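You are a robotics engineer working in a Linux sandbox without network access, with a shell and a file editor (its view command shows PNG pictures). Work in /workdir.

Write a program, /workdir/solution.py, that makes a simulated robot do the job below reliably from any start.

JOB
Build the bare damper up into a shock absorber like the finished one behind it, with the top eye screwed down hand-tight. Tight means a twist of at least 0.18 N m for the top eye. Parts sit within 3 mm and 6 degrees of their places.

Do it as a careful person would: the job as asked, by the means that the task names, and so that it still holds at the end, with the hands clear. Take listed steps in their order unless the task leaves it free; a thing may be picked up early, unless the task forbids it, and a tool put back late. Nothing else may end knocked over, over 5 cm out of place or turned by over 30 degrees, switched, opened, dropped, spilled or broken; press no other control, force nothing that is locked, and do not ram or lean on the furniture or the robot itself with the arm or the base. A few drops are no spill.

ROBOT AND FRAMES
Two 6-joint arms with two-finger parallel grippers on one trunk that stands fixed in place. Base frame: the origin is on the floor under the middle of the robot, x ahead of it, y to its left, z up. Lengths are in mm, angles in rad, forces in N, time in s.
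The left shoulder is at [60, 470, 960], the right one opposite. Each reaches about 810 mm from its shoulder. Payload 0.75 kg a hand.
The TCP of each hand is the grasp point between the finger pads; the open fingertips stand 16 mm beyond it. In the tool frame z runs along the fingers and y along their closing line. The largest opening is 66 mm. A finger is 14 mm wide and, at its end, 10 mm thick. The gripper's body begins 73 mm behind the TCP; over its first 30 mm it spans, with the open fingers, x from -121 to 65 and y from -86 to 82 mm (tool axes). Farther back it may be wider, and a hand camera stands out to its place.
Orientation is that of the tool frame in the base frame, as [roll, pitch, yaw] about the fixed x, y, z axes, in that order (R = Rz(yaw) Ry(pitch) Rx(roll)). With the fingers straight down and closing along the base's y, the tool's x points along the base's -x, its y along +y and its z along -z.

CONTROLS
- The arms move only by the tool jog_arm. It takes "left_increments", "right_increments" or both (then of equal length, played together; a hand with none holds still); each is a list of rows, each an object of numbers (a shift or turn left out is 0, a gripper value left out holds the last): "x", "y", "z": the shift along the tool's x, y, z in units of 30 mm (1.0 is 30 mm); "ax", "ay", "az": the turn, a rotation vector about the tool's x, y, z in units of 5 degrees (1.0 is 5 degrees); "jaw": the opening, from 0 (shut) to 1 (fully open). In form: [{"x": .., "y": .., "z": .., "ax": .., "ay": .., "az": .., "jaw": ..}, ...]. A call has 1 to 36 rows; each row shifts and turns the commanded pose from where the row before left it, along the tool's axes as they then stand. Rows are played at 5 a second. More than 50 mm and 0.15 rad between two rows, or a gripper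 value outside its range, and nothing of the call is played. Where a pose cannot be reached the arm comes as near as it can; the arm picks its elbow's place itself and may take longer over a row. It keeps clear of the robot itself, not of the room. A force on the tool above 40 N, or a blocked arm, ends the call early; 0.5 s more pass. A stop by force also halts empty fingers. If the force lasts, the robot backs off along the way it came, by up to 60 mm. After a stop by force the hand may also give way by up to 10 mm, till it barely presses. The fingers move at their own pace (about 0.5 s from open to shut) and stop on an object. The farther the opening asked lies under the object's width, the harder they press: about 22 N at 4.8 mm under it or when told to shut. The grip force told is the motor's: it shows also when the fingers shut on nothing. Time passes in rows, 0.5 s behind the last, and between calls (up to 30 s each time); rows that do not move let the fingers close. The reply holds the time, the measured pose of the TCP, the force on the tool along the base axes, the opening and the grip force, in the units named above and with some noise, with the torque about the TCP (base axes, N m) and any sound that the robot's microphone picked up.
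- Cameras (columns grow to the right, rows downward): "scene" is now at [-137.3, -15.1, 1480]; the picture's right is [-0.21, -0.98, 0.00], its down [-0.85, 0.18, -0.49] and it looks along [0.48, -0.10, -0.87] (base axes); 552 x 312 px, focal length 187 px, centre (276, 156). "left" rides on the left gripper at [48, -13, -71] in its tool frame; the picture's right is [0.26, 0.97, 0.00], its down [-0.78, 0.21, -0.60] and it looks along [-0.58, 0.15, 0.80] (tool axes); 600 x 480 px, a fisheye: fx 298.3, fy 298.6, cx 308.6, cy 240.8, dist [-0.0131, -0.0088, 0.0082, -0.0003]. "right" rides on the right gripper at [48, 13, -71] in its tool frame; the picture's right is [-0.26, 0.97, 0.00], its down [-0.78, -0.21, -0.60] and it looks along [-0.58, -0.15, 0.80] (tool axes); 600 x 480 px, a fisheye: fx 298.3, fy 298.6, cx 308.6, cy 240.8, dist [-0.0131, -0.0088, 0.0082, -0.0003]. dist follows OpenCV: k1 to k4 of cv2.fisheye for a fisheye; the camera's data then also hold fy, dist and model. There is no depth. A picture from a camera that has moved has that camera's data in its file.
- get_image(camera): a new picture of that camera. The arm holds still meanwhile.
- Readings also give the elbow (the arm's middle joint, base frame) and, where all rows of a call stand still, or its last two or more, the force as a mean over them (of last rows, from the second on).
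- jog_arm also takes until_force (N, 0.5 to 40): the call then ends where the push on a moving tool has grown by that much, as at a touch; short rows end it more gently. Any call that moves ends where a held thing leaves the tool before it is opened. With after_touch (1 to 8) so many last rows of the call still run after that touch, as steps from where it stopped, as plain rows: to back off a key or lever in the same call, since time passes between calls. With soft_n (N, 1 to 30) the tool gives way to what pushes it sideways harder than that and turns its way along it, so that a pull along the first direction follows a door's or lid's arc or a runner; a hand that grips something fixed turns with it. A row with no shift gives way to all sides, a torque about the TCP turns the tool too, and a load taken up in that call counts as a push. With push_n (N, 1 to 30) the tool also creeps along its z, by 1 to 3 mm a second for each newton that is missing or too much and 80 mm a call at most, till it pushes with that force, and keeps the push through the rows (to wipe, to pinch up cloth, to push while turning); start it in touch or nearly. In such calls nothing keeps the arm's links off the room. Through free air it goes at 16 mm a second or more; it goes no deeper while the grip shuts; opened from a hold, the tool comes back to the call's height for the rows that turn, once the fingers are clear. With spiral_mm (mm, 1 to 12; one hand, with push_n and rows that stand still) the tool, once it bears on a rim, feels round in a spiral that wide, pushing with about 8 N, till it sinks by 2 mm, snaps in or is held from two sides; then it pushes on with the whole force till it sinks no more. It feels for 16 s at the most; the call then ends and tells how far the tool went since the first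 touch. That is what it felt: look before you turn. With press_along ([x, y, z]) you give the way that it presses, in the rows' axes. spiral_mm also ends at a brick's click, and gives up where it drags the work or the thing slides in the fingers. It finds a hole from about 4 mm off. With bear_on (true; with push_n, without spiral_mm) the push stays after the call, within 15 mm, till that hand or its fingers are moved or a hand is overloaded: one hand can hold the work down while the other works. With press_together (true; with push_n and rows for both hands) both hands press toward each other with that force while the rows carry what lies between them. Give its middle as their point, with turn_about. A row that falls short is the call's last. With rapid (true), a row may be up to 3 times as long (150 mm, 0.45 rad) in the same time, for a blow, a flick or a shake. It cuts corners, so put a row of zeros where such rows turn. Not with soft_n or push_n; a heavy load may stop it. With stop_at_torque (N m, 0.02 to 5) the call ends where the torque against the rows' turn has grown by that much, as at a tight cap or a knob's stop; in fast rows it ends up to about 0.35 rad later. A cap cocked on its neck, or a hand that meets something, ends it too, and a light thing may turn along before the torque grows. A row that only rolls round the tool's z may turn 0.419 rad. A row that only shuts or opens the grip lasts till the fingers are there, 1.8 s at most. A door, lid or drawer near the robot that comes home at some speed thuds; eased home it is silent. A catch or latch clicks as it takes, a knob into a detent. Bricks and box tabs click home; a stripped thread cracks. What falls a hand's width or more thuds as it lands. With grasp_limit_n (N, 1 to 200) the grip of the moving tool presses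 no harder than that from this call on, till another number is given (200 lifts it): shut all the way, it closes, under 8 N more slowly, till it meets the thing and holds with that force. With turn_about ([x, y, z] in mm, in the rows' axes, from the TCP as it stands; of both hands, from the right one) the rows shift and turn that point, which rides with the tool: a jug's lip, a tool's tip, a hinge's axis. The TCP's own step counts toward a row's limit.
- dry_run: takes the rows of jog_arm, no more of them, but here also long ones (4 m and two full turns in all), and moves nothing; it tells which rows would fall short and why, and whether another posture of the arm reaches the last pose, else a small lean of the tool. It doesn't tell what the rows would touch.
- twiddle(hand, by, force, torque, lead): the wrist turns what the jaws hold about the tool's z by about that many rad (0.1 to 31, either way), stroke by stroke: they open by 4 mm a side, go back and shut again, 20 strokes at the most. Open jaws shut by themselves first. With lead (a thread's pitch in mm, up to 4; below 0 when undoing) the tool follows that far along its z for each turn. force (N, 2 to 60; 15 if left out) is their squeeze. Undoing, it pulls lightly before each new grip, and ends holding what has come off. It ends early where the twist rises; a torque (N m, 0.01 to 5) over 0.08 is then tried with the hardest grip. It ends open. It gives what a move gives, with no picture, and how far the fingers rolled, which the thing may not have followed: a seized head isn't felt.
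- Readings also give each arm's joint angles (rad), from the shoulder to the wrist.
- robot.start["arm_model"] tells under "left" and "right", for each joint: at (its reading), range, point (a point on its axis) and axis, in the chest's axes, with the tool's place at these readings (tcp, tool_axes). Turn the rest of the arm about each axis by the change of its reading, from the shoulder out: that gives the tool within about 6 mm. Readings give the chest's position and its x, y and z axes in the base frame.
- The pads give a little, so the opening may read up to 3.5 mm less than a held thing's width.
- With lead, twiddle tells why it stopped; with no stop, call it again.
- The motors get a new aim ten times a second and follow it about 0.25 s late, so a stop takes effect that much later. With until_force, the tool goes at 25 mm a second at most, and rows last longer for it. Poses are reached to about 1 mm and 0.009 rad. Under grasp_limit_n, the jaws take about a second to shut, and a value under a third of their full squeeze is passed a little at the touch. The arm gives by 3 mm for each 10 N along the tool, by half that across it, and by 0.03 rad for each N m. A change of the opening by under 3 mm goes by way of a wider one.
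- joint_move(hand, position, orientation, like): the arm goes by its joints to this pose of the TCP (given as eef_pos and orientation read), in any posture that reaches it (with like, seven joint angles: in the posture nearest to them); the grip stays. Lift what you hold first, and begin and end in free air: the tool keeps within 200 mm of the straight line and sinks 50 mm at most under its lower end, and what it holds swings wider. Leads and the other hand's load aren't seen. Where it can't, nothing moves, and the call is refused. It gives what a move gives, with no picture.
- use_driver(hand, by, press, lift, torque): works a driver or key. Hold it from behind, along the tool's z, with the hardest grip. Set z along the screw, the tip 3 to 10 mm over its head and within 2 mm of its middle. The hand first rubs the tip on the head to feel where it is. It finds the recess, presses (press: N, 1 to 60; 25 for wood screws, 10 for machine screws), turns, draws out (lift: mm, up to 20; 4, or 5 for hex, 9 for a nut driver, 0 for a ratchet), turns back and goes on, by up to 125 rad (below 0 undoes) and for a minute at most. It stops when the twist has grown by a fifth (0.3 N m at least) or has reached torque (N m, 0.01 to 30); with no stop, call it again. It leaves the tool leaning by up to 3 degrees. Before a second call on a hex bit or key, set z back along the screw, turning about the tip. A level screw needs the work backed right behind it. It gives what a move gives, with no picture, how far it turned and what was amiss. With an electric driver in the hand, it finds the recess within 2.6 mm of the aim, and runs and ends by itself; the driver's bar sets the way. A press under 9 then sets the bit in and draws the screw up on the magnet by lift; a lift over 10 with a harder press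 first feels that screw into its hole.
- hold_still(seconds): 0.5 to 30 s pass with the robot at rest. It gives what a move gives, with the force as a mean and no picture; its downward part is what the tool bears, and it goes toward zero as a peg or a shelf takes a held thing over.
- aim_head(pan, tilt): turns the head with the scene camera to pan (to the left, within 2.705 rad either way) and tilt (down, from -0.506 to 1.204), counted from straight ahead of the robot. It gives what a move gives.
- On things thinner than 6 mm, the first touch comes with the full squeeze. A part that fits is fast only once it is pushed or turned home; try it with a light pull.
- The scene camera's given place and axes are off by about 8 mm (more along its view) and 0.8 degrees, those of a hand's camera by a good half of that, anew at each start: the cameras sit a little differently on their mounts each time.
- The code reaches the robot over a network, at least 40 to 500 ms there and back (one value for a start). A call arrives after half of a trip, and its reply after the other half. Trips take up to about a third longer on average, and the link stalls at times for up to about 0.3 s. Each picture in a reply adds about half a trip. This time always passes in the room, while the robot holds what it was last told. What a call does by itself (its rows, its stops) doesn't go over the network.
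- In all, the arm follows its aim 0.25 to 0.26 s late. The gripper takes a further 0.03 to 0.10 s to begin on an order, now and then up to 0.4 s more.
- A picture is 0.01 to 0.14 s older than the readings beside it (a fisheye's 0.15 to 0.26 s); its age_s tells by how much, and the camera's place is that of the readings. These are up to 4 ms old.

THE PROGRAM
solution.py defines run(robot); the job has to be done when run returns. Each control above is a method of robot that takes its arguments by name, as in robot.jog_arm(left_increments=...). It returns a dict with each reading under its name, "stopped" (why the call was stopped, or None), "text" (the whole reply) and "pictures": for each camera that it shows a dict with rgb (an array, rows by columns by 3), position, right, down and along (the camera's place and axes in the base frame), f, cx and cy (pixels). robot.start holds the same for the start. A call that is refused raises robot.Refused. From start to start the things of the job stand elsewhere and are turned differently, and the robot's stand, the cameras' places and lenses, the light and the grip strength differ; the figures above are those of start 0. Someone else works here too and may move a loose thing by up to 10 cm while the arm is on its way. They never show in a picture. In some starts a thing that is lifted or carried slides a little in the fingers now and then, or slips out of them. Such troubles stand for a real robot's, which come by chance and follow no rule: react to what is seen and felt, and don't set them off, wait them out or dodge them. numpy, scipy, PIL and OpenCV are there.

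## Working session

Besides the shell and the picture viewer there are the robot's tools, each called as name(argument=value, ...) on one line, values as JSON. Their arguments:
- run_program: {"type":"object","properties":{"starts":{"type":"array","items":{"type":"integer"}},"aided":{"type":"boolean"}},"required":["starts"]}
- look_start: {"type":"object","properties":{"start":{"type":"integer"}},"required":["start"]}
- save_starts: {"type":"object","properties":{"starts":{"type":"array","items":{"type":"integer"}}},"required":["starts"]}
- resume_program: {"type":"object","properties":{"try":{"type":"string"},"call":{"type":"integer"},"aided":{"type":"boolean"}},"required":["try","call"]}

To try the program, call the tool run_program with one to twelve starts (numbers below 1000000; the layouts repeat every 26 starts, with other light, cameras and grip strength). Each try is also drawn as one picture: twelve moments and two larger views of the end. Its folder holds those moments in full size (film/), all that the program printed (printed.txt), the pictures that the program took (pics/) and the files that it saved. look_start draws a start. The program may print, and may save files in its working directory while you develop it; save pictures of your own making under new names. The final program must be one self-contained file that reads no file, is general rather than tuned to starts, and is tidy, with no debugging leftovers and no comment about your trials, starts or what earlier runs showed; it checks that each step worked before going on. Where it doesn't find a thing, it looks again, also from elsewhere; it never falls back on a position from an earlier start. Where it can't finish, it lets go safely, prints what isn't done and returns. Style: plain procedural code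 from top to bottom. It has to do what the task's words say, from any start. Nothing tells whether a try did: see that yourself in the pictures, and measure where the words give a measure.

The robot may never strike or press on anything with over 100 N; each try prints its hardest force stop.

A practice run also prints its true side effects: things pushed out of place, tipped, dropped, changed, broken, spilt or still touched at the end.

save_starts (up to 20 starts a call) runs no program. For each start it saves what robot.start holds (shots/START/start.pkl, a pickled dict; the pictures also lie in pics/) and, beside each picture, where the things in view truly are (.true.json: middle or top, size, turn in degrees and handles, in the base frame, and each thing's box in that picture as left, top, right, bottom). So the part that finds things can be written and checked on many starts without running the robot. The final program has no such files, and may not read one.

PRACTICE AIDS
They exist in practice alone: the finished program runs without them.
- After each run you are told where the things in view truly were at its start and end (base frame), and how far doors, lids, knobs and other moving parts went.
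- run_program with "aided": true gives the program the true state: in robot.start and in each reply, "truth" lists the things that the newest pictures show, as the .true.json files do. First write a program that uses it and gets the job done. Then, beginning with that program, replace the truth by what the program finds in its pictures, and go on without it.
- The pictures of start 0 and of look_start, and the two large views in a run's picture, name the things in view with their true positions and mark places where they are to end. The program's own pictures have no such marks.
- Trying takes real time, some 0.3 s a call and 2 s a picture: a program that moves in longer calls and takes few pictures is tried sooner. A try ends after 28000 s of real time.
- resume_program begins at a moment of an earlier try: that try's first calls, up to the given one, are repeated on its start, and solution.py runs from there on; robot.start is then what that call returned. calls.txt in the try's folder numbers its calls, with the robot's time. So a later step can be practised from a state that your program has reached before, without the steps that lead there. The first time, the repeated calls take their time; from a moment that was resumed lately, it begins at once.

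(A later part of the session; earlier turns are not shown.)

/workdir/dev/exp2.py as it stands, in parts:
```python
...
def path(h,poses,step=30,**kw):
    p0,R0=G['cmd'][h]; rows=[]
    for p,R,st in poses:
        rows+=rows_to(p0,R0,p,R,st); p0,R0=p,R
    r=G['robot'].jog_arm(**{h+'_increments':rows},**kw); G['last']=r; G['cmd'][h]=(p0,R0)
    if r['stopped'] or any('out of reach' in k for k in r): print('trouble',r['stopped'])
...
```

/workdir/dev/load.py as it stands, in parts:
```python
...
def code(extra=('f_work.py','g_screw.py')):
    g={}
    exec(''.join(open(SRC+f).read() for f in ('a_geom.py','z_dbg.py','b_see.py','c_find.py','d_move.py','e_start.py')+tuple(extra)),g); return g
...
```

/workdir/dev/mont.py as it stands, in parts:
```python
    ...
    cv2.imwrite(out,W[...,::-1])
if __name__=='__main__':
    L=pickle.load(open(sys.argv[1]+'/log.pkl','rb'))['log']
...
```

```bash
cd /workdir; ls runs/048_start154 runs/048_start154/pics runs/048_start159/pics; cat runs/048_start154/calls.txt; cat src/b_see.py
```

```text
runs/048_start154:
calls.txt
film
film.png
pics
printed.txt
solution.py

runs/048_start154/pics:
000_left.json
000_left.png
000_right.json
000_right.png
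000_scene.json
000_scene.png
007_scene.json
007_scene.png
009_scene.json
009_scene.png
011_scene.json
011_scene.png

runs/048_start159/pics:
000_left.json
000_left.png
000_right.json
000_right.png
000_scene.json
000_scene.png
009_scene.json
009_scene.png
011_scene.json
011_scene.png
013_scene.json
013_scene.png
1 4.1 s jog_arm
2 5.0 s joint_move
3 7.8 s jog_arm
4 8.7 s joint_move
5 10.3 s aim_head
6 10.5 s get_image
7 12.3 s aim_head
8 12.5 s get_image
9 14.4 s aim_head
10 14.5 s get_image
# ---------------------------------------------------------------- shapes
# A shape is a list of (kind, pose, data): solids that hide things, and edges that show in a picture.

def curve(points, kind="edge"):
    return [(kind, np.eye(4), (points, unit(np.gradient(points, axis=0))))]


def line(start, end):
    count = max(3, int(np.linalg.norm(np.subtract(end, start)) / 2.5))
    return curve(np.linspace(start, end, 2 * count + 1)[1::2])


def ring(radius, height):
    angles = np.linspace(0, 2 * np.pi, int(2.5 * radius) + 4, endpoint=False)
    return np.column_stack([radius * np.cos(angles), radius * np.sin(angles), height + 0 * angles])


def rim(radius, height):
    return curve(ring(radius, height))


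def post(radius, bottom, top, kind="post"):
    return [(kind, pose((bottom + top) / 2 * Z), (radius, (top - bottom) / 2))]


def disc(radius, bottom, top):
    return post(radius, bottom, top) + rim(radius, bottom) + rim(radius, top)


def block(half_x, half_y, bottom, top):
    return [("block", pose((bottom + top) / 2 * Z), np.array([half_x, half_y, (top - bottom) / 2]))]


def polygon(corners, height):
    return [edge for k in range(len(corners)) for edge in line([*corners[k - 1], height], [*corners[k], height])]


def placed(frame, shape):
    return [(kind, frame @ own, data) for kind, own, data in shape]


def coil():
    turns = np.linspace(0, COIL_TURNS[-1], 260)
    angles = 2 * np.pi * turns
    heights = np.interp(turns, COIL_TURNS, COIL_HEIGHTS)
    return curve(np.column_stack([COIL_RADIUS * np.cos(angles), COIL_RADIUS * np.sin(angles), heights]), "wire")


COIL_RADIUS, WIRE_RADIUS = 21.4, 2.8
COIL_TURNS, COIL_HEIGHTS = (0, 0.8, 6.7, 7.5), (3, 7.9, 108.3, 113.2)
ROD_TIP = 192.0
PLATE = [(-35, -42), (35, -42), (35, 42), (-35, 42)]
DAMPER = (block(35, 42, 0, 6.5) + polygon(PLATE, 0) + polygon(PLATE, 6.5) + block(16, 12, 7, 33)
          + [edge for x in (-23, 23) for y in (-30, 30) for edge in placed(pose((x, y, 0)), rim(7, 9))]
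          + disc(22, 41, 44) + disc(15, 44, 113) + post(12, 113, 116, "core") + disc(5, 116, ROD_TIP))
EYE_RING = pose(32.5 * Z, turn(np.pi / 2 * X))
NUT = [(10.4 * np.cos(k * np.pi / 3), 10.4 * np.sin(k * np.pi / 3)) for k in range(6)]
SHAPES = {
    "collar": disc(25.4, 0, 7.5) + disc(18.2, 7.5, 18) + rim(15.5, 18) + rim(15.5, 0),
    "bump stop": disc(13, 0, 21.3) + rim(5.1, 21.3),
    "spring": coil(),
    "cap": (post(15.2, 0, 6.4, "core") + rim(6.5, 0) + rim(15.2, 0) + rim(17.7, 6.4)
            + disc(25.5, 6.4, 18) + rim(5.3, 18)),
    "top eye": (placed(EYE_RING, disc(15.2, -10, 10) + rim(11.6, -10.7) + rim(11.6, 10.7)) + post(9, 0, 16, "core")
                + polygon(NUT, 0) + [edge for corner in NUT for edge in line([*corner, 0], [*corner, 15.5])]),
}
# Colour probes: (cue, weight, radius, height) of rings about a thing's upright axis.
PROBES = {
    "damper": [("red", 1, 30, 8), ("red", -1, 66, 0), ("wood", 0.4, 66, 0), ("dark", 0.35, 8, 60),
               ("dark", 0.35, 8, 100), ("red", -0.5, 8, 100), ("red", -0.5, 18, 140)],
    "finished": [("red", 0.6, 36, 8), ("red", 0.5, 18, 80), ("red", 0.5, 18, 140), ("dark", 0.6, 14, 175),
                 ("red", -0.6, 66, 0), ("dark", -0.4, 40, 175)],
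    "collar": [("grey", 0.5, 21, 8), ("wood", -0.5, 21, 8), ("wood", 0.7, 35, 8), ("dark", -0.5, 21, 8),
               ("grey", -0.3, 35, 8), ("red", -1, 21, 8)],
    "bump stop": [("yellow", 0.5, 9, 8), ("yellow", 0.5, 9, 18), ("yellow", -0.7, 24, 8)],
    "spring": [("red", 0.5, 18, 18), ("red", 0.5, 18, 60), ("red", 0.5, 18, 100), ("red", -0.5, 42, 60),
               ("dark", -0.5, 8, 60)],
    "cap": [("grey", 0.5, 11, 18), ("grey", 0.5, 21, 18), ("dark", 0.2, 16, 18), ("grey", -0.5, 35, 18),
            ("wood", 0.3, 37, 18), ("red", -1, 35, 18)],
    "top eye": [("wood", -0.3, 5, 18), ("wood", -0.4, 8, 36), ("grey", 0.4, 8, 36), ("wood", 0.7, 27, 36),
                ("yellow", -1, 5, 18), ("red", -1, 5, 18)],
}
LYING_PROBES = {
    "spring": [("red", 0.9, 12, 25), ("red", 0.6, 30, 25), ("red", 1.5, 52, 25), ("red", -1.5, 70, 25)],
    "top eye": [("dark", 0.3, 8, 21), ("grey", 0.4, 13, 21), ("wood", 0.5, 29, 21), ("yellow", -1, 8, 21),
                ("red", -1, 8, 21)],
}


def hidden(shape, points, eye):
    """Which points lie behind one of the shape's solids, seen from eye."""
    result = np.zeros(len(points), bool)
    for kind, frame, data in shape:
        if kind in ("edge", "wire"):
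            continue
        start = (points - frame[:3, 3]) @ frame[:3, :3]
        way = (eye - points) @ frame[:3, :3] + 1e-9
        half = (data if kind == "block" else np.array([1e6, 1e6, data[1]])) - 0.15
        low, high = (-half - start) / way, (half - start) / way
        enter, leave = np.minimum(low, high).max(1), np.maximum(low, high).min(1)
        if kind != "block":
            square = (way[:, :2] ** 2).sum(1)
            middle = -(start[:, :2] * way[:, :2]).sum(1) / square
            depth = middle ** 2 - ((start[:, :2] ** 2).sum(1) - (data[0] - 0.15) ** 2) / square
            chord = np.sqrt(np.maximum(depth, 0))
            enter, leave = np.maximum(enter, middle - chord), np.minimum(leave, middle + chord)
        result |= np.maximum(enter, 0) < np.minimum(leave, 1)
    return result


def outline(shape, eye):
    """Points on the shape's edges and silhouettes seen from eye, their directions, and which are on red wire."""
    edges = []
    for kind, frame, data in shape:
        local = carry(inverse(frame), eye)
        if kind == "edge":
            edges.append((frame, *data, False))
        elif kind == "wire":
            for along in (data[1], -data[1]):
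                across = WIRE_RADIUS * unit(np.cross(along, local - data[0]))
                cosines = unit(data[0] + 1.6 * across - local) @ unit(data[0] - local).T
                bare = ((1 - cosines ** 2) * ((data[0] - local) ** 2).sum(1)).min(1) > WIRE_RADIUS ** 2
                edges.append((frame, (data[0] + across)[bare], along[bare], True))
        elif kind == "post" and np.hypot(*local[:2]) > 1.05 * data[0]:
            for side in (-1, 1):
                foot = turn((bearing(local) + side * np.arccos(data[0] / np.hypot(*local[:2]))) * Z) @ X * data[0]
                edges.append((frame, *line(foot - data[1] * Z, foot + data[1] * Z)[0][2], False))
    return (np.vstack([carry(frame, points) for frame, points, _, _ in edges]),
            np.vstack([along @ frame[:3, :3].T for frame, _, along, _ in edges]),
            np.concatenate([np.full(len(points), red) for _, points, _, red in edges]))


# ---------------------------------------------------------------- pictures

def project(view, points):
    """The pixels of points given in the camera's axes."""
    across = np.hypot(points[..., 0], points[..., 1]) + 1e-9
    if "dist" in view:
        angle = np.arctan2(across, points[..., 2])
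        scale = angle * np.polyval([*view["dist"][::-1], 1], np.minimum(angle, 1.4) ** 2) / across
    else:
        scale = 1 / np.maximum(points[..., 2], 1e-3)
    focal = [view["f"], view.get("fy", view["f"])]
    return points[..., :2] * scale[..., None] * focal + [view["cx"], view["cy"]]


def sample(image, pixels):
    flat = np.clip(pixels, -9, 9999).astype(np.float32).reshape(len(pixels), -1, 2)
    values = cv2.remap(image, flat[..., 0], flat[..., 1], cv2.INTER_LINEAR)
    return values.reshape(pixels.shape[:-1] + image.shape[2:])


def ramp(values, low, high):
    return np.clip((values - low) / (high - low), 0, 1)


def cues(view):
    """Maps of how red, yellow, dark, grey or wooden each pixel is, judged against the table around it."""
    if "cues" not in view:
        logs = np.log(cv2.GaussianBlur(view["rgb"].astype(np.float32), (0, 0), 0.6) + 10)
        tones = np.dstack([logs[..., 0] - logs[..., 1], logs[..., 1] - logs[..., 2], logs.mean(2)])
        warm, green, light = tones.transpose(2, 0, 1)
        table = (view["free"] > 0) & (warm + green > 0.3) & (np.abs(warm - green + 0.1) < 0.17) & (light > 4.2)
        tones -= np.median(tones[table if table.sum() > 500 else view["free"] > 0], axis=0)
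        table = view["free"] * (np.abs(tones) < [0.1, 0.12, 0.7]).all(2)
        sums = cv2.GaussianBlur((np.dstack([tones, np.ones_like(table)]) * table[..., None])[::4, ::4], (0, 0), 6)
        sums = cv2.resize(sums, table.shape[::-1])
        warm, green, light = (tones - sums[..., :3] / (sums[..., 3:] + 0.02)).transpose(2, 0, 1)
        maps = {"red": ramp(warm - green, 0.15, 0.4) * ramp(warm, -0.02, 0.1),
                "yellow": ramp(green - warm, 0.2, 0.45) * ramp(light, -0.9, -0.6),
                "dark": ramp(-light, 0.35, 0.8) * ramp(warm, 0.35, 0.1),
                "grey": ramp(-warm - green, 0.12, 0.32),
                "wood": ramp(np.hypot(warm, green), 0.2, 0.07) * ramp(np.abs(light), 0.5, 0.2)}
        view["cues"] = {name: (values * view["free"]).astype(np.float32) for name, values in maps.items()}
    return view["cues"]


def search(views, probes, centre, span, count):
    """The places on the table within span of centre where the probes fit best, as (pose, score)."""
    step, border = 3, 24
    ticks = step * np.arange(-span // step - border, span // step + border + 1)
    grid = np.stack(np.meshgrid(centre[0] + ticks, centre[1] + ticks, [TABLE], indexing="ij"), -1)[:, :, 0]
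    pixels = {height: [project(view, carry(inverse(view["pose"]), grid + height * Z)) for view in views]
              for height in {probe[3] for probe in probes}}
    offsets = step * np.hypot(*np.mgrid[-border:border + 1, -border:border + 1])
    scores = 0
    for cue, weight, radius, height in probes:
        band = ramp(np.abs(offsets - radius), step, 0)
        hits = sum(sample(cues(view)[cue], at) for view, at in zip(views, pixels[height]))
        seen = sum(sample(view["free"], at) for view, at in zip(views, pixels[height]))
        hits, seen = (cv2.filter2D(layer, -1, band / band.sum()) for layer in (hits, seen))
        scores = scores + weight * hits / np.maximum(seen, 0.6)
    scores[(np.linalg.norm(grid[..., :2] - centre[:2], axis=2) > span) | (grid[..., 0] < DECK_EDGE + 15)] = -9
    found = []
    while len(found) < count and scores.max() > -9:
        best = grid[np.unravel_index(scores.argmax(), scores.shape)]
        found.append((pose(best), scores.max()))
        scores[np.linalg.norm(grid - best, axis=2) < 30] = -9
    return found


def edges_across(view, pixels, normals, red, reach):
    """Where along each normal the picture has edges, and how clear they are. On red wire only red ones count."""
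    steps = np.arange(-reach - 1.5, reach + 1.51, 0.5)
    spots = pixels[:, None] + steps[:, None] * normals[:, None]
    along = (normals[:, ::-1] * [1, -1])[:, None]
    colours = sum(sample(view["soft"], spots + side * along) for side in (-1, 0, 1)) / 3
    changes = colours[:, 2:] - colours[:, :-2]
    slopes = np.where(red[:, None], np.maximum(changes @ [-0.7, 0.7, 0], 0), np.linalg.norm(changes, axis=2))
    before, here, after = slopes[:, :-2], slopes[:, 1:-1], slopes[:, 2:]
    peak = (here >= before) & (here > after)
    offsets = steps[2:-2] + 0.25 * (before - after) / np.minimum(before - 2 * here + after, -1e-6)
    return np.where(peak, offsets, 0), np.where(peak, here ** 2 / (here ** 2 + 64), 0) ** 2


def edge_terms(view, shape, frame, spread, width):
    """For the visible edge points of a shape: their pixel shift per unknown, and the edges near them."""
    to_camera = inverse(view["pose"]) @ frame
    eye = inverse(to_camera)[:3, 3]
    points, along, red = outline(shape, eye)
    pixels = project(view, carry(to_camera, points))
    along = project(view, carry(to_camera, points + 0.1 * along)) - pixels
    length = np.linalg.norm(along, axis=1)
    keep = (length > 0.3 * np.median(length)) & (sample(view["free"], pixels) > 0.98)
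    keep &= ~hidden(shape, points, eye) & ~hidden(view["screens"], carry(frame, points), view["pose"][:3, 3])
    if keep.sum() < 12:
        return None
    points, pixels, normals = points[keep], pixels[keep], unit(along[keep, ::-1] * [-1, 1])
    shifts = [((project(view, carry(to_camera @ nudge(1e-3 * twist), points)) - pixels) * normals).sum(1)
              for twist in spread.T]
    return (1e3 * np.array(shifts).T, *edges_across(view, pixels, normals, red[keep], np.ceil(2.5 * width)))


def fit(views, shape, frame, spread, widths=(6, 4, 2.5, 1.5, 1, 0.8)):
    """Move a shape from frame till its edges lie on those in the views.

    The columns of spread are the twists by which it may be off. Gives its pose, the share of its edge
    points that found an edge, and the information that the edges hold on the columns.
    """
    unknowns = np.zeros(spread.shape[1])
    for width in widths:
        terms = [edge_terms(view, shape, frame @ nudge(spread @ unknowns), spread, width) for view in views]
        if not any(terms):
            return frame, 0.0, None
        shifts, offsets, clarity = (np.vstack(column) for column in zip(*filter(None, terms)))
        change = np.zeros_like(unknowns)
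        for _ in range(6):
            pull = clarity * np.exp(-0.5 * ((offsets - (shifts @ change)[:, None]) / width) ** 2)
            matched = pull.sum(1) / (pull.sum(1) + 0.15)
            weighted = shifts.T * matched / max(width, 1.5) ** 2
            wanted = (pull * offsets).sum(1) / (pull.sum(1) + 1e-9)
            change = np.linalg.solve(weighted @ shifts + np.eye(len(change)), weighted @ wanted - unknowns)
        unknowns = unknowns + change
    return frame @ nudge(spread @ unknowns), matched.sum() / max(len(matched), 40), weighted @ shifts


def best_fit(views, shape, frames, spread, widths=(6, 4, 2.5, 1.5, 1, 0.8)):
    """Fit from several first guesses and finish the most promising ones."""
    rough = sorted((fit(views, shape, frame, spread, widths[:-2]) for frame in frames), key=lambda found: -found[1])
    return max((fit(views, shape, found[0], spread, widths[-3:]) for found in rough[:3]), key=lambda found: found[1])


# ---------------------------------------------------------------- the hand cameras

# Corners of a finger in the tool frame, y counted outward from its inner face.
FINGER_CORNERS = np.array([[8.3, 0.39, 15.53], [-1.45, -0.03, 14.15], [-25.25, 6.64, -51.25], [17.9, 24.51, -35.48]])
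FINGER_HULLS = (np.vstack([FINGER_CORNERS, [[-25, 24, -51], [21, 5, -40]]]),
                np.array([[22, 3, -38], [28, 3, -48], [28, 26, -48], [21, 26, -36], [-26, 5, -55], [-26, 26, -55],
                          [26, 3, -68], [26, 28, -68], [-23, 5, -74], [-23, 28, -74]]))


def drawn_mount(hand):
    """The camera's pose on the tool as the robot tells it."""
    along = unit(np.array([-0.5768, -0.1528 * SIDE[hand], 0.8025]))
    right = unit(np.cross(along, Z))
    return pose((48, 13 * SIDE[hand], -71), np.column_stack([right, np.cross(along, right), along]))


def on_fingers(points, opening):
    return [(points + opening / 2 * Y) * [1, side, 1] for side in (-1, 1)]


def clear_of_fingers(view, mount, opening):
    """1 where the picture shows the room, 0 on the fingers and outside the lens."""
    free = np.zeros(view["rgb"].shape[:2], np.uint8)
    cv2.circle(free, (int(view["cx"]), int(view["cy"])), 305, 1, -1)
    for hull in FINGER_HULLS:
        for corners in on_fingers(hull, opening):
            points = np.linspace(corners[:, None], corners[None], 7).reshape(-1, 3)
            pixels = project(view, carry(inverse(mount), points))
            cv2.fillConvexPoly(free, cv2.convexHull(pixels.astype(np.int32)), 0)
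    return cv2.erode(free, np.ones((7, 7)), borderValue=0).astype(np.float32)


def take_picture(camera):
    view = dict(now.robot.get_image(camera=camera)["pictures"][camera], screens=[])
    view["soft"] = cv2.GaussianBlur(16 * np.sqrt(view["rgb"].astype(np.float32) + 8), (0, 0), 0.6)
    view["free"] = np.ones(view["rgb"].shape[:2], np.float32)
    view["pose"] = pose(view["position"], np.column_stack([view["right"], view["down"], view["along"]]))
    return view


def measure_mount(hand, view):
    """Find from the edges of the open fingers how the camera sits on the tool."""
    edges = []
    for tip, heel, back, knuckle in on_fingers(FINGER_CORNERS, 66):
        for start, end, first, last in ((tip, heel, .15, .85), (heel, back, .03, .9), (tip, knuckle, .05, .75)):
            edges += line(start + first * (end - start), start + last * (end - start))
    view = dict(view, pose=drawn_mount(hand))
    about_camera = pose(view["pose"][:3, 3])
    shifts = ((0, 0, 0), (4, 0, -4), (-4, 0, 4), (0, 5, 0), (0, -5, 0), (4, 0, 4), (-4, 0, -4))
    guesses = [about_camera @ pose(shift) for shift in shifts]
    found, score, _ = best_fit([view], placed(inverse(about_camera), edges), guesses,
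                               np.diag([4, 4, 4, 0.004, 0.004, 0.004]), (10, 6, 4, 2.5, 1.5, 1, 0.8))
    note("mount", hand, score, (about_camera @ inverse(found) @ view["pose"])[:3, 3])  # DBG
    if score > now.mount_score[hand]:
        now.mount[hand], now.mount_score[hand] = about_camera @ inverse(found) @ view["pose"], score


def look(hand):
    """A picture from the hand's camera, with the camera's true pose as far as it is known."""
    view = take_picture(hand)
    if now.mount_score[hand] < 0.8 and opening(hand) > 64:
        measure_mount(hand, view)
    view.update(hand=hand, joints=read_joints(hand), free=clear_of_fingers(view, now.mount[hand], opening(hand)))
    view["pose"] = tool_pose(hand) @ now.mount[hand]
    keep_view(view)  # DBG
    return view


# ---------------------------------------------------------------- measuring the arms against the damper

def misfit(hand, sighting, errors):
    """The twist between the damper and where a sighting puts it, if the arm has these errors."""
    seen = tool_pose(hand, sighting["joints"], errors) @ sighting["damper"]
    return twist_of(inverse(now.damper) @ seen)


def misfit_slopes(hand, sighting):
    errors = now.errors[hand]
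    here = misfit(hand, sighting, errors)
    return np.array([misfit(hand, sighting, errors + 1e-4 * step) - here for step in np.diag(ARM_DOUBT)]).T / 1e-4


def play_in(slopes):
    """The covariance that play and reading steps of the joints add to a single sighting."""
    joints = slopes[:, :6] * 0.0012 / ARM_DOUBT[:6]
    return joints @ joints.T + np.diag([0.3, 0.3, 0.3, 0.0015, 0.0015, 0.0015]) ** 2


def calibrate(hand):
    """Solve for the arm's errors from all its sightings; the newest counts most."""
    for _ in range(3):
        information, pull = np.eye(len(ARM_DOUBT)), -now.errors[hand] / ARM_DOUBT
        for sighting in now.sightings[hand]:
            slopes = misfit_slopes(hand, sighting)
            age = 1 if sighting is now.sightings[hand][-1] else 3
            weighted = slopes.T @ np.linalg.inv(sighting["doubt"] + age * play_in(slopes))
            information += weighted @ slopes
            pull -= weighted @ misfit(hand, sighting, now.errors[hand])
        now.errors[hand] = now.errors[hand] + ARM_DOUBT * np.linalg.solve(information, pull)
    now.doubt[hand] = np.linalg.inv(information)


def first_guesses(view, headings):
    """Poses of the damper to start from while the arm may be degrees off."""
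    eye = view["pose"][:3, 3]
    spot = search([view], PROBES["damper"], now.damper[:3, 3], 120, 1)[0][0][:3, 3]
    swing = turn(np.cross(unit(now.damper[:3, 3] - eye), unit(spot - eye)))
    middle = pose(eye + unit(spot - eye) * np.linalg.norm(now.damper[:3, 3] - eye), swing @ now.damper[:3, :3])
    return [middle @ pose(axes=turn(heading * Z)) for heading in headings]


def sight_damper(view):
    """Fit the damper in a hand's picture and let that improve the arm's calibration. True if it was seen."""
    hand = view["hand"]
    sighting = {"joints": view["joints"], "damper": inverse(tool_pose(hand, view["joints"])) @ now.damper}
    slopes = misfit_slopes(hand, sighting)
    spread = np.linalg.cholesky(slopes @ now.doubt[hand] @ slopes.T + 9 * play_in(slopes))
    shape = DAMPER + [piece for name, frame in now.fitted.items() for piece in placed(frame, SHAPES[name])]
    first_of_all = not any(now.sightings.values())
    if now.sightings[hand]:
        guesses = [now.damper]
    else:
        guesses = first_guesses(view, np.arange(-1.4, 1.6, 0.26) if first_of_all else (-0.12, 0, 0.12))
    if len(now.sightings[hand]) < 3:
        found, score, information = best_fit([view], shape, guesses, spread, (10, 8, 6, 4, 3, 2, 1.5, 1, 0.8))
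    else:
        found, score, information = fit([view], shape, now.damper, spread, (4, 2.5, 1.5, 1, 0.8))
    note("damper", hand, score, twist_of(inverse(now.damper) @ found) * DEG)  # DBG
    overlay(view, shape, found)  # DBG
    if score < (0.55 if len(now.sightings[hand]) < 3 else 0.4):
        return False
    if first_of_all:
        now.damper = pose(now.damper[:3, 3], turn(bearing(found[:, 0]) * Z))
    sighting["damper"] = now.mount[hand] @ inverse(view["pose"]) @ found
    sighting["doubt"] = spread @ np.linalg.inv(information + 0.05 * np.eye(6)) @ spread.T
    now.sightings[hand].append(sighting)
    calibrate(hand)
    view["pose"] = now.damper @ inverse(found) @ view["pose"]
    return True
```

```bash
cd /workdir; cat dev/load.py; python3 - <<'E'
from PIL import Image
ims=[Image.open(f'runs/048_start{s}/pics/{n}_scene.png') for s,ns in ((154,('007','009','011')),(159,('009','011','013'))) for n in ns]
W,H=ims[0].size
m=Image.new('RGB',(W*3,H*2))
for i,im in enumerate(ims): m.paste(im,((i%3)*W,(i//3)*H))
m.save('dev/m.png')
E
```

```text
import pickle, re, sys, json, numpy as np, glob, os
SRC='/workdir/src/'
def code(extra=('f_work.py','g_screw.py')):
    g={}
    exec(''.join(open(SRC+f).read() for f in ('a_geom.py','z_dbg.py','b_see.py','c_find.py','d_move.py','e_start.py')+tuple(extra)),g); return g
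def views(g,run):
    V=pickle.load(open(f'/workdir/runs/{run}/views.pkl','rb')); cv2=g['cv2']
    for v in V:
        v['soft']=cv2.GaussianBlur(16*np.sqrt(v['rgb'].astype(np.float32)+8),(0,0),0.6)
        v['free']=g['clear_of_fingers'](v,v['mount'],v['opening']) if v.get('hand') else np.ones(v['rgb'].shape[:2],np.float32)
        v['screens']=[]
    return V
def truth(start):
    out={}
    for f in glob.glob(f'/workdir/shots/{start%26}/**/*.true.json',recursive=True):
        d=json.load(open(f))
        for t in (d if isinstance(d,list) else d.get('things',[])): out[t['name']]=t
    return out
```

View /workdir/dev/m.png

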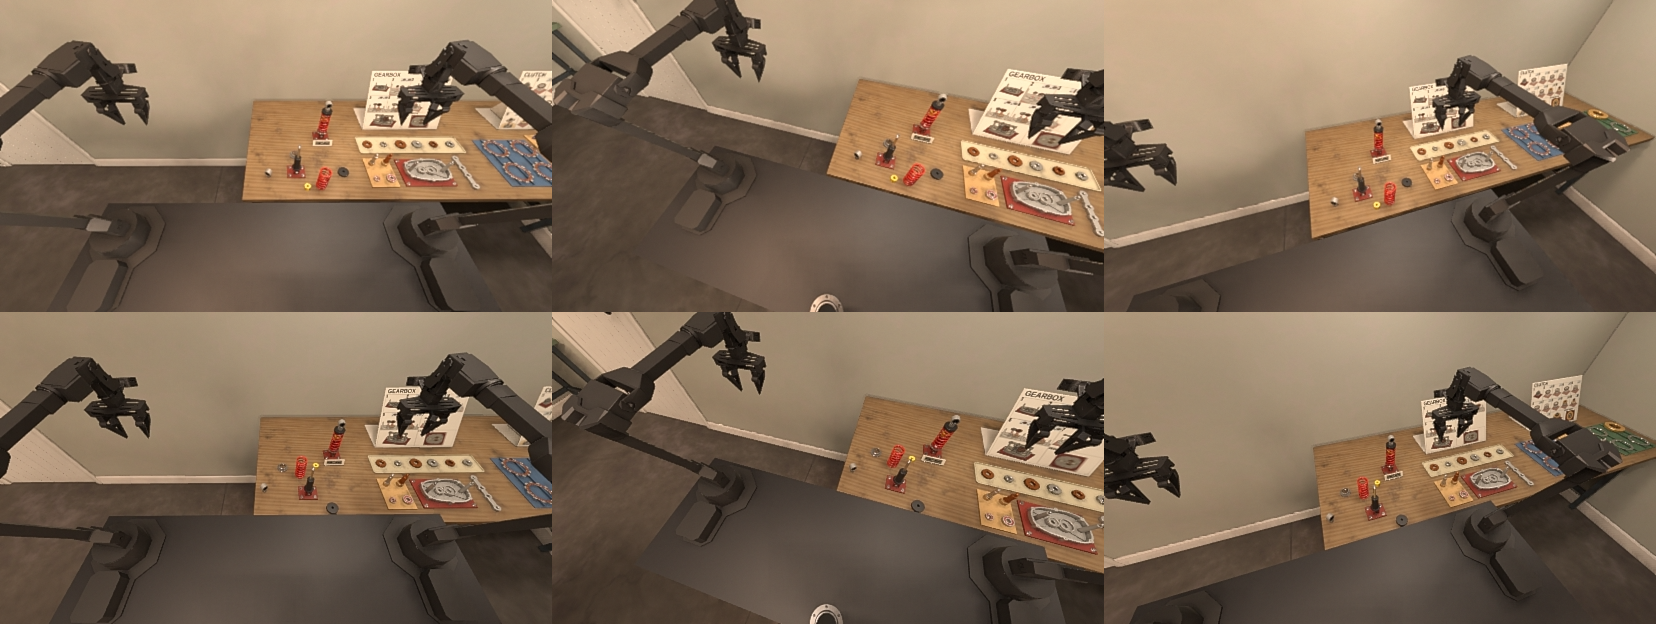

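```bash
cd /workdir; cat runs/048_start154/pics/007_scene.json; ls shots | head -80 | tr '\n' ' '; ls runs | grep -c .; ls runs/047_start145/pics | head -20; cat > dev/t48.py <<'E'
import sys; sys.path.insert(0,'/workdir/dev')
from load import *
from PIL import Image
g=code(); cv2=g['cv2']
def sv(path):
    j=json.load(open(path.replace('.png','.json'))); v=dict(j); v['rgb']=np.array(Image.open(path).convert('RGB'))
    v['free']=np.ones(v['rgb'].shape[:2],np.float32); v['screens']=[]
    v['pose']=g['pose'](v['position'],np.column_stack([v['right'],v['down'],v['along']])); return v
if __name__=='__main__':
  for s,ns in ((154,('007','009','011')),(159,('009','011','013'))):
    for n in ns:
        v=sv(f'/workdir/runs/048_start{s}/pics/{n}_scene.png')
        logs=np.log(cv2.GaussianBlur(v['rgb'].astype(np.float32),(0,0),0.6)+10)
        tones=np.dstack([logs[...,0]-logs[...,1],logs[...,1]-logs[...,2],logs.mean(2)]); warm,green,light=tones.transpose(2,0,1)
        table=(warm+green>0.3)&(np.abs(warm-green+0.1)<0.17)&(light>4.2)
        P=np.array([[x,y,730] for x in range(300,600,10) for y in range(-300,50,10)],float)
        px=g['project'](v,g['carry'](g['inverse'](v['pose']),P)).astype(int)
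        print(s,n,table.mean().round(2),'median',np.median(tones[table],0).round(2),'true table',np.median(tones[px[:,1],px[:,0]],0).round(2),[(f[:2,3].round(),round(float(sc),2)) for f,sc in g['search']([v],g['PROBES']['damper'],np.array([420,0]),330,2)])
E
python3 dev/t48.py
```

```text
{"position": [-125.0, -0.1, 1491.7], "right": [-0.0014, -1.0, 0.0], "down": [-0.784, 0.0011, -0.6208], "along": [0.6208, -0.0009, -0.784], "f": 190.5, "cx": 276.0, "cy": 156.0, "age_s": 0.099}0 1 10 11 12 13 14 15 16 17 18 19 2 20 21 22 23 24 25 3 4 5 6 7 8 9 195
000_left.json
000_left.png
000_right.json
000_right.png
000_scene.json
000_scene.png
007_scene.json
007_scene.png
010_left.json
010_left.png
013_left.json
013_left.png
016_left.json
016_left.png
019_left.json
019_left.png
023_right.json
023_right.png
026_right.json
026_right.png
154 007 0.65 median [0.16 0.19 4.92] true table [0.29 0.38 4.94] [(array([381., -93.]), 1.16), (array([351., -87.]), 0.69)]
154 009 0.71 median [0.18 0.19 4.82] true table [0.29 0.38 4.95] [(array([378., -93.]), 1.18), (array([348., -87.]), 0.66)]
154 011 0.67 median [0.14 0.19 4.99] true table [0.29 0.38 4.94] [(array([381., -93.]), 1.19), (array([351., -87.]), 0.7)]
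159 009 0.49 median [0.15 0.2  4.88] true table [0.29 0.37 4.77] [(array([ 336., -141.]), 1.15), (array([ 306., -132.]), 0.74)]
159 011 0.5 median [0.18 0.2  4.79] true table [0.29 0.37 4.76] [(array([ 330., -138.]), 1.15), (array([ 300., -129.]), 0.69)]
159 013 0.5 median [0.14 0.2  4.89] true table [0.29 0.37 4.77] [(array([ 336., -144.]), 1.08), (array([ 306., -138.]), 0.74)]
```

```bash
cd /workdir; cat src/z_dbg.py src/p_lib.py src/p_miss.py | head -120; ls shots/1 shots/1/pics; cat shots/1/pics/000_scene.true.json | head -c 1500; ls runs/046_start0 runs/045_start1
```

```text
import pickle, time, os  # DBG
np.set_printoptions(precision=2, suppress=True, linewidth=170)  # DBG
DEG = np.array([1, 1, 1, 57.3, 57.3, 57.3])  # DBG
VIEWS = []; LOG = open('log.txt', 'w') if __name__ != 'builtins' else None  # DBG
def note(*a):  # DBG
    print("%5.1f" % getattr(now, "reading", {}).get("clock", 0), *[("%.2f" % v if isinstance(v, (float, np.floating)) else v) for v in a], file=LOG, flush=True)  # DBG
def keep_view(view):  # DBG
    view["n"] = len(VIEWS); view["marks"] = []; view["opening"] = opening(view["hand"]) if "hand" in view else 0; VIEWS.append(view)  # DBG
    view["mount"] = now.mount.get(view.get("hand"))  # DBG
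    view["state"] = {k: pickle.loads(pickle.dumps(getattr(now, k))) for k in ("damper", "fitted", "loose", "held", "errors", "doubt", "finished") if hasattr(now, k)}  # DBG
    note("picture", view["n"], view.get("hand"))  # DBG
def overlay(view, shape, frame):  # DBG
    eye = carry(inverse(frame), view["pose"][:3, 3]); P = outline(shape, eye)[0]; P = P[~hidden(shape, P, eye)]  # DBG
    view.get("marks", []).append(project(view, carry(inverse(view["pose"]) @ frame, P)).astype(np.float32))  # DBG
def dump():  # DBG
    pickle.dump([{k: v for k, v in w.items() if k not in ("soft", "cues", "free")} for w in VIEWS], open("views.pkl", "wb"))  # DBG
def extras(r):  # DBG
    return {k: v for k, v in r.items() if not any(w in k for w in ("eef_pos", "orientation", "left_", "right_", "chest", "head pan", "text", "pictures", "clock", "stopped", "truth", "joints allow", "taken"))}  # DBG
class Counted:  # DBG
    def __init__(s, robot, n=0): s.robot, s.n, s.start, s.Refused = robot, n, robot.start, robot.Refused  # DBG
    def __getattr__(s, name):  # DBG
        def call(**kw):  # DBG
            s.n += 1; r = getattr(s.robot, name)(**kw)  # DBG
            if r.get("truth") and name == "get_image": note("  truth", [(t["name"].split()[-1], t["centre"], t["yaw"], t["tilt"]) for t in r["truth"] if t["name"].endswith(WATCH[0])])  # DBG
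            if "heard" in r: note("  HEARD", r["heard"])  # DBG
            return r  # DBG
        return call  # DBG
WATCH = ["top eye"]  # DBG
def checkpoint(tag):  # DBG
    note("checkpoint", tag, "call", now.robot.n)  # DBG
    if tag in PARTS: WATCH[0] = tag  # DBG
    pickle.dump((now.robot.n, {k: v for k, v in vars(now).items() if k not in ("robot", "views")}), open("state_%s.pkl" % tag.split()[-1], "wb"))  # DBG
def restore(robot, path):  # DBG
    n, state = pickle.load(open(path, "rb")); vars(now).update(state); now.robot = Counted(robot, n)  # DBG
VERBOSE = False  # DBG
def say(hand, tag):  # DBG
    r = now.reading; t = tool_pose(hand)  # DBG
    note(tag, "tool", t[:3, 3] - now.damper[:3, 3], "lean", np.degrees(t[:2, 2]), "q5 %.2f" % read_joints(hand)[5], "F", r[hand + "_contact_force"], "twist", twist_felt(hand), "w", opening(hand), [(t["centre"], t["yaw"]) for t in r.get("truth", []) if t["name"] == "top eye"])  # DBG
GONE = []
real_take_picture = take_picture
def take_picture(camera):
    view = real_take_picture(camera)
    if GONE and camera != "scene":
        name, frame = GONE[0]
        eye = tool_pose(camera) @ now.mount[camera]
        points = np.vstack([ring(PARTS[name].radius + 9, h) for h in (-4, PARTS[name].height + 8)])
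        local = carry(inverse(eye) @ frame, points)
        if (local[:, 2] > 0).all():
            mask = np.zeros(view["rgb"].shape[:2], np.uint8)
            cv2.fillConvexPoly(mask, cv2.convexHull(project(view, local).astype(np.int32)), 255)
            free = clear_of_fingers(view, now.mount[camera], opening(camera))
            ringmask = (cv2.dilate(mask, np.ones((15, 15))) > 0) & (mask == 0) & (free > 0)
            if ringmask.sum() > 20:
                colour = np.median(view["rgb"][ringmask], axis=0)
                soft = cv2.GaussianBlur(cv2.dilate(mask, np.ones((7, 7))).astype(np.float32) / 255, (0, 0), 3)[..., None]
                view["rgb"] = (view["rgb"] * (1 - soft) + colour * soft).astype(np.uint8)
                view["soft"] = cv2.GaussianBlur(16 * np.sqrt(view["rgb"].astype(np.float32) + 8), (0, 0), 0.6)
    return view


class WouldGrip(Exception):
    pass


def pick(hand, name, planned):
    part, expected = PARTS[name], now.loose[name]
    print("   goes for", name, (inverse(now.damper) @ expected)[:2, 3].round(), "rest", round(now.rest[name][2, 2], 1))
    travel(hand, raised(planned, part.height - part.tips + 45), grip_gap(name))
    if not look_closely(hand, name):
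        return False
    glide(hand, raised(now.loose[name] @ inverse(expected) @ planned, part.height - part.tips + 8))
    if not look_closely(hand, name):
        return False
    raise WouldGrip(name)


def run(robot):
    begin(robot)
    try:
        survey()
        for name in PARTS:
            if name not in now.loose: find_again(name)
        loose, rest = dict(now.loose), dict(now.rest)
        for name in PARTS:
            now.loose, now.rest = dict(loose), dict(rest)
            GONE[:] = [(name, loose[name])]
            forget(name); note("=== hidden", name); t = now.reading["clock"]
            try:
                take(name)
            except Unfinished as e:
                print(name, "->", e, round(now.reading["clock"] - t))
            except WouldGrip as e:
                print(name, "-> WOULD GRIP", e, (inverse(now.damper) @ now.loose[str(e)])[:2, 3].round(), "true", (inverse(now.damper) @ loose[name])[:2, 3].round())
    except Unfinished as e:
        print("FAILED", e)
    finally:
        dump()
    for hand in SIDE: park(hand)
shots/1:
pics
start.pkl

shots/1/pics:
000_left.json
000_left.png
000_left.true.json
000_right.json
000_right.png
000_right.true.json
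000_scene.json
000_scene.png
000_scene.true.json
{"time_s": 0.0, "things": [{"name": "spring collar", "centre": [306.0, 112.0, 739.0], "size": [51.0, 51.0, 18.0], "yaw": 62.0, "tilt": 0, "foot_top_z": [730.0, 748.0], "box": [182, 208, 199, 224]}, {"name": "yellow bump stop", "centre": [525.0, -44.0, 741.0], "size": [26.0, 26.0, 22.0], "yaw": 157.0, "tilt": 0, "foot_top_z": [730.0, 752.0], "box": [216, 148, 223, 157]}, {"name": "red shock spring", "centre": [531.0, 98.0, 787.0], "size": [49.0, 49.0, 115.0], "yaw": 46.0, "tilt": 0, "foot_top_z": [730.0, 845.0], "box": [167, 141, 190, 169]}, {"name": "black spring cap", "centre": [402.0, -145.0, 739.0], "size": [51.0, 51.0, 18.0], "yaw": -100.0, "tilt": 0, "foot_top_z": [730.0, 748.0], "box": [248, 161, 262, 174]}, {"name": "top eye", "centre": [309.0, -126.0, 754.0], "size": [31.0, 22.0, 48.0], "yaw": -118.0, "tilt": 0, "foot_top_z": [730.0, 777.0], "box": [253, 182, 263, 194]}]}runs/045_start1:
calls.txt
film.png
log.txt
printed.txt
solution.py
state_cap.pkl
state_collar.pkl
state_eye.pkl
state_screw.pkl
state_spring.pkl
state_stop.pkl

runs/046_start0:
calls.txt
film
film.png
log.txt
pics
printed.txt
solution.py
```

save_starts(starts=[1000,1001,1002,1003,1004,1005,1006,1007,1008,1009,1010,1011,1012,1013,1014,1015,1016,1017,1018,1019])

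```text
shots/1000: start.pkl, pics/000_scene.true.json, pics/000_right.true.json, pics/000_left.true.json
shots/1001: start.pkl, pics/000_scene.true.json, pics/000_right.true.json, pics/000_left.true.json
shots/1002: start.pkl, pics/000_scene.true.json, pics/000_right.true.json, pics/000_left.true.json
shots/1003: start.pkl, pics/000_scene.true.json, pics/000_right.true.json, pics/000_left.true.json
shots/1004: start.pkl, pics/000_scene.true.json, pics/000_right.true.json, pics/000_left.true.json
shots/1005: start.pkl, pics/000_scene.true.json, pics/000_right.true.json, pics/000_left.true.json
shots/1006: start.pkl, pics/000_scene.true.json, pics/000_right.true.json, pics/000_left.true.json
shots/1007: start.pkl, pics/000_scene.true.json, pics/000_right.true.json, pics/000_left.true.json
shots/1008: start.pkl, pics/000_scene.true.json, pics/000_right.true.json, pics/000_left.true.json
shots/1009: start.pkl, pics/000_scene.true.json, pics/000_right.true.json, pics/000_left.true.json
shots/1010: start.pkl, pics/000_scene.true.json, pics/000_right.true.json, pics/000_left.true.json
shots/1011: start.pkl, pics/000_scene.true.json, pics/000_right.true.json, pics/000_left.true.json
shots/1012: start.pkl, pics/000_scene.true.json, pics/000_right.true.json, pics/000_left.true.json
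shots/1013: start.pkl, pics/000_scene.true.json, pics/000_right.true.json, pics/000_left.true.json
shots/1014: start.pkl, pics/000_scene.true.json, pics/000_right.true.json, pics/000_left.true.json
shots/1015: start.pkl, pics/000_scene.true.json, pics/000_right.true.json, pics/000_left.true.json
shots/1016: start.pkl, pics/000_scene.true.json, pics/000_right.true.json, pics/000_left.true.json
shots/1017: start.pkl, pics/000_scene.true.json, pics/000_right.true.json, pics/000_left.true.json
shots/1018: start.pkl, pics/000_scene.true.json, pics/000_right.true.json, pics/000_left.true.json
shots/1019: start.pkl, pics/000_scene.true.json, pics/000_right.true.json, pics/000_left.true.json
```

save_starts(starts=[1020,1021,1022,1023,1024,1025,1026,1027,1028,1029,1030,1031,1032,1033,1034,1035,1036,1037,1038,1039])

```text
shots/1020: start.pkl, pics/000_scene.true.json, pics/000_right.true.json, pics/000_left.true.json
shots/1021: start.pkl, pics/000_scene.true.json, pics/000_right.true.json, pics/000_left.true.json
shots/1022: start.pkl, pics/000_scene.true.json, pics/000_right.true.json, pics/000_left.true.json
shots/1023: start.pkl, pics/000_scene.true.json, pics/000_right.true.json, pics/000_left.true.json
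shots/1024: start.pkl, pics/000_scene.true.json, pics/000_right.true.json, pics/000_left.true.json
shots/1025: start.pkl, pics/000_scene.true.json, pics/000_right.true.json, pics/000_left.true.json
shots/1026: start.pkl, pics/000_scene.true.json, pics/000_right.true.json, pics/000_left.true.json
shots/1027: start.pkl, pics/000_scene.true.json, pics/000_right.true.json, pics/000_left.true.json
shots/1028: start.pkl, pics/000_scene.true.json, pics/000_right.true.json, pics/000_left.true.json
shots/1029: start.pkl, pics/000_scene.true.json, pics/000_right.true.json, pics/000_left.true.json
shots/1030: start.pkl, pics/000_scene.true.json, pics/000_right.true.json, pics/000_left.true.json
shots/1031: start.pkl, pics/000_scene.true.json, pics/000_right.true.json, pics/000_left.true.json
shots/1032: start.pkl, pics/000_scene.true.json, pics/000_right.true.json, pics/000_left.true.json
shots/1033: start.pkl, pics/000_scene.true.json, pics/000_right.true.json, pics/000_left.true.json
shots/1034: start.pkl, pics/000_scene.true.json, pics/000_right.true.json, pics/000_left.true.json
shots/1035: start.pkl, pics/000_scene.true.json, pics/000_right.true.json, pics/000_left.true.json
shots/1036: start.pkl, pics/000_scene.true.json, pics/000_right.true.json, pics/000_left.true.json
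shots/1037: start.pkl, pics/000_scene.true.json, pics/000_right.true.json, pics/000_left.true.json
shots/1038: start.pkl, pics/000_scene.true.json, pics/000_right.true.json, pics/000_left.true.json
shots/1039: start.pkl, pics/000_scene.true.json, pics/000_right.true.json, pics/000_left.true.json
```

save_starts(starts=[1040,1041,1042,1043,1044,1045,1046,1047,1048,1049,1050,1051,1052,1053,1054,1055,1056,1057,1058,1059])

```text
shots/1040: start.pkl, pics/000_scene.true.json, pics/000_right.true.json, pics/000_left.true.json
shots/1041: start.pkl, pics/000_scene.true.json, pics/000_right.true.json, pics/000_left.true.json
shots/1042: start.pkl, pics/000_scene.true.json, pics/000_right.true.json, pics/000_left.true.json
shots/1043: start.pkl, pics/000_scene.true.json, pics/000_right.true.json, pics/000_left.true.json
shots/1044: start.pkl, pics/000_scene.true.json, pics/000_right.true.json, pics/000_left.true.json
shots/1045: start.pkl, pics/000_scene.true.json, pics/000_right.true.json, pics/000_left.true.json
shots/1046: start.pkl, pics/000_scene.true.json, pics/000_right.true.json, pics/000_left.true.json
shots/1047: start.pkl, pics/000_scene.true.json, pics/000_right.true.json, pics/000_left.true.json
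shots/1048: start.pkl, pics/000_scene.true.json, pics/000_right.true.json, pics/000_left.true.json
shots/1049: start.pkl, pics/000_scene.true.json, pics/000_right.true.json, pics/000_left.true.json
shots/1050: start.pkl, pics/000_scene.true.json, pics/000_right.true.json, pics/000_left.true.json
shots/1051: start.pkl, pics/000_scene.true.json, pics/000_right.true.json, pics/000_left.true.json
shots/1052: start.pkl, pics/000_scene.true.json, pics/000_right.true.json, pics/000_left.true.json
shots/1053: start.pkl, pics/000_scene.true.json, pics/000_right.true.json, pics/000_left.true.json
shots/1054: start.pkl, pics/000_scene.true.json, pics/000_right.true.json, pics/000_left.true.json
shots/1055: start.pkl, pics/000_scene.true.json, pics/000_right.true.json, pics/000_left.true.json
shots/1056: start.pkl, pics/000_scene.true.json, pics/000_right.true.json, pics/000_left.true.json
shots/1057: start.pkl, pics/000_scene.true.json, pics/000_right.true.json, pics/000_left.true.json
shots/1058: start.pkl, pics/000_scene.true.json, pics/000_right.true.json, pics/000_left.true.json
shots/1059: start.pkl, pics/000_scene.true.json, pics/000_right.true.json, pics/000_left.true.json
```

save_starts(starts=[1060,1061,1062,1063,1064,1065,1066,1067,1068,1069,1070,1071,1072,1073,1074,1075,1076,1077,1078,1079])

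```text
shots/1060: start.pkl, pics/000_scene.true.json, pics/000_right.true.json, pics/000_left.true.json
shots/1061: start.pkl, pics/000_scene.true.json, pics/000_right.true.json, pics/000_left.true.json
shots/1062: start.pkl, pics/000_scene.true.json, pics/000_right.true.json, pics/000_left.true.json
shots/1063: start.pkl, pics/000_scene.true.json, pics/000_right.true.json, pics/000_left.true.json
shots/1064: start.pkl, pics/000_scene.true.json, pics/000_right.true.json, pics/000_left.true.json
shots/1065: start.pkl, pics/000_scene.true.json, pics/000_right.true.json, pics/000_left.true.json
shots/1066: start.pkl, pics/000_scene.true.json, pics/000_right.true.json, pics/000_left.true.json
shots/1067: start.pkl, pics/000_scene.true.json, pics/000_right.true.json, pics/000_left.true.json
shots/1068: start.pkl, pics/000_scene.true.json, pics/000_right.true.json, pics/000_left.true.json
shots/1069: start.pkl, pics/000_scene.true.json, pics/000_right.true.json, pics/000_left.true.json
shots/1070: start.pkl, pics/000_scene.true.json, pics/000_right.true.json, pics/000_left.true.json
shots/1071: start.pkl, pics/000_scene.true.json, pics/000_right.true.json, pics/000_left.true.json
shots/1072: start.pkl, pics/000_scene.true.json, pics/000_right.true.json, pics/000_left.true.json
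shots/1073: start.pkl, pics/000_scene.true.json, pics/000_right.true.json, pics/000_left.true.json
shots/1074: start.pkl, pics/000_scene.true.json, pics/000_right.true.json, pics/000_left.true.json
shots/1075: start.pkl, pics/000_scene.true.json, pics/000_right.true.json, pics/000_left.true.json
shots/1076: start.pkl, pics/000_scene.true.json, pics/000_right.true.json, pics/000_left.true.json
shots/1077: start.pkl, pics/000_scene.true.json, pics/000_right.true.json, pics/000_left.true.json
shots/1078: start.pkl, pics/000_scene.true.json, pics/000_right.true.json, pics/000_left.true.json
shots/1079: start.pkl, pics/000_scene.true.json, pics/000_right.true.json, pics/000_left.true.json
```

save_starts(starts=[1080,1081,1082,1083,1084,1085,1086,1087,1088,1089,1090,1091,1092,1093,1094,1095,1096,1097,1098,1099])

```text
shots/1080: start.pkl, pics/000_scene.true.json, pics/000_right.true.json, pics/000_left.true.json
shots/1081: start.pkl, pics/000_scene.true.json, pics/000_right.true.json, pics/000_left.true.json
shots/1082: start.pkl, pics/000_scene.true.json, pics/000_right.true.json, pics/000_left.true.json
shots/1083: start.pkl, pics/000_scene.true.json, pics/000_right.true.json, pics/000_left.true.json
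shots/1084: start.pkl, pics/000_scene.true.json, pics/000_right.true.json, pics/000_left.true.json
shots/1085: start.pkl, pics/000_scene.true.json, pics/000_right.true.json, pics/000_left.true.json
shots/1086: start.pkl, pics/000_scene.true.json, pics/000_right.true.json, pics/000_left.true.json
shots/1087: start.pkl, pics/000_scene.true.json, pics/000_right.true.json, pics/000_left.true.json
shots/1088: start.pkl, pics/000_scene.true.json, pics/000_right.true.json, pics/000_left.true.json
shots/1089: start.pkl, pics/000_scene.true.json, pics/000_right.true.json, pics/000_left.true.json
shots/1090: start.pkl, pics/000_scene.true.json, pics/000_right.true.json, pics/000_left.true.json
shots/1091: start.pkl, pics/000_scene.true.json, pics/000_right.true.json, pics/000_left.true.json
shots/1092: start.pkl, pics/000_scene.true.json, pics/000_right.true.json, pics/000_left.true.json
shots/1093: start.pkl, pics/000_scene.true.json, pics/000_right.true.json, pics/000_left.true.json
shots/1094: start.pkl, pics/000_scene.true.json, pics/000_right.true.json, pics/000_left.true.json
shots/1095: start.pkl, pics/000_scene.true.json, pics/000_right.true.json, pics/000_left.true.json
shots/1096: start.pkl, pics/000_scene.true.json, pics/000_right.true.json, pics/000_left.true.json
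shots/1097: start.pkl, pics/000_scene.true.json, pics/000_right.true.json, pics/000_left.true.json
shots/1098: start.pkl, pics/000_scene.true.json, pics/000_right.true.json, pics/000_left.true.json
shots/1099: start.pkl, pics/000_scene.true.json, pics/000_right.true.json, pics/000_left.true.json
```

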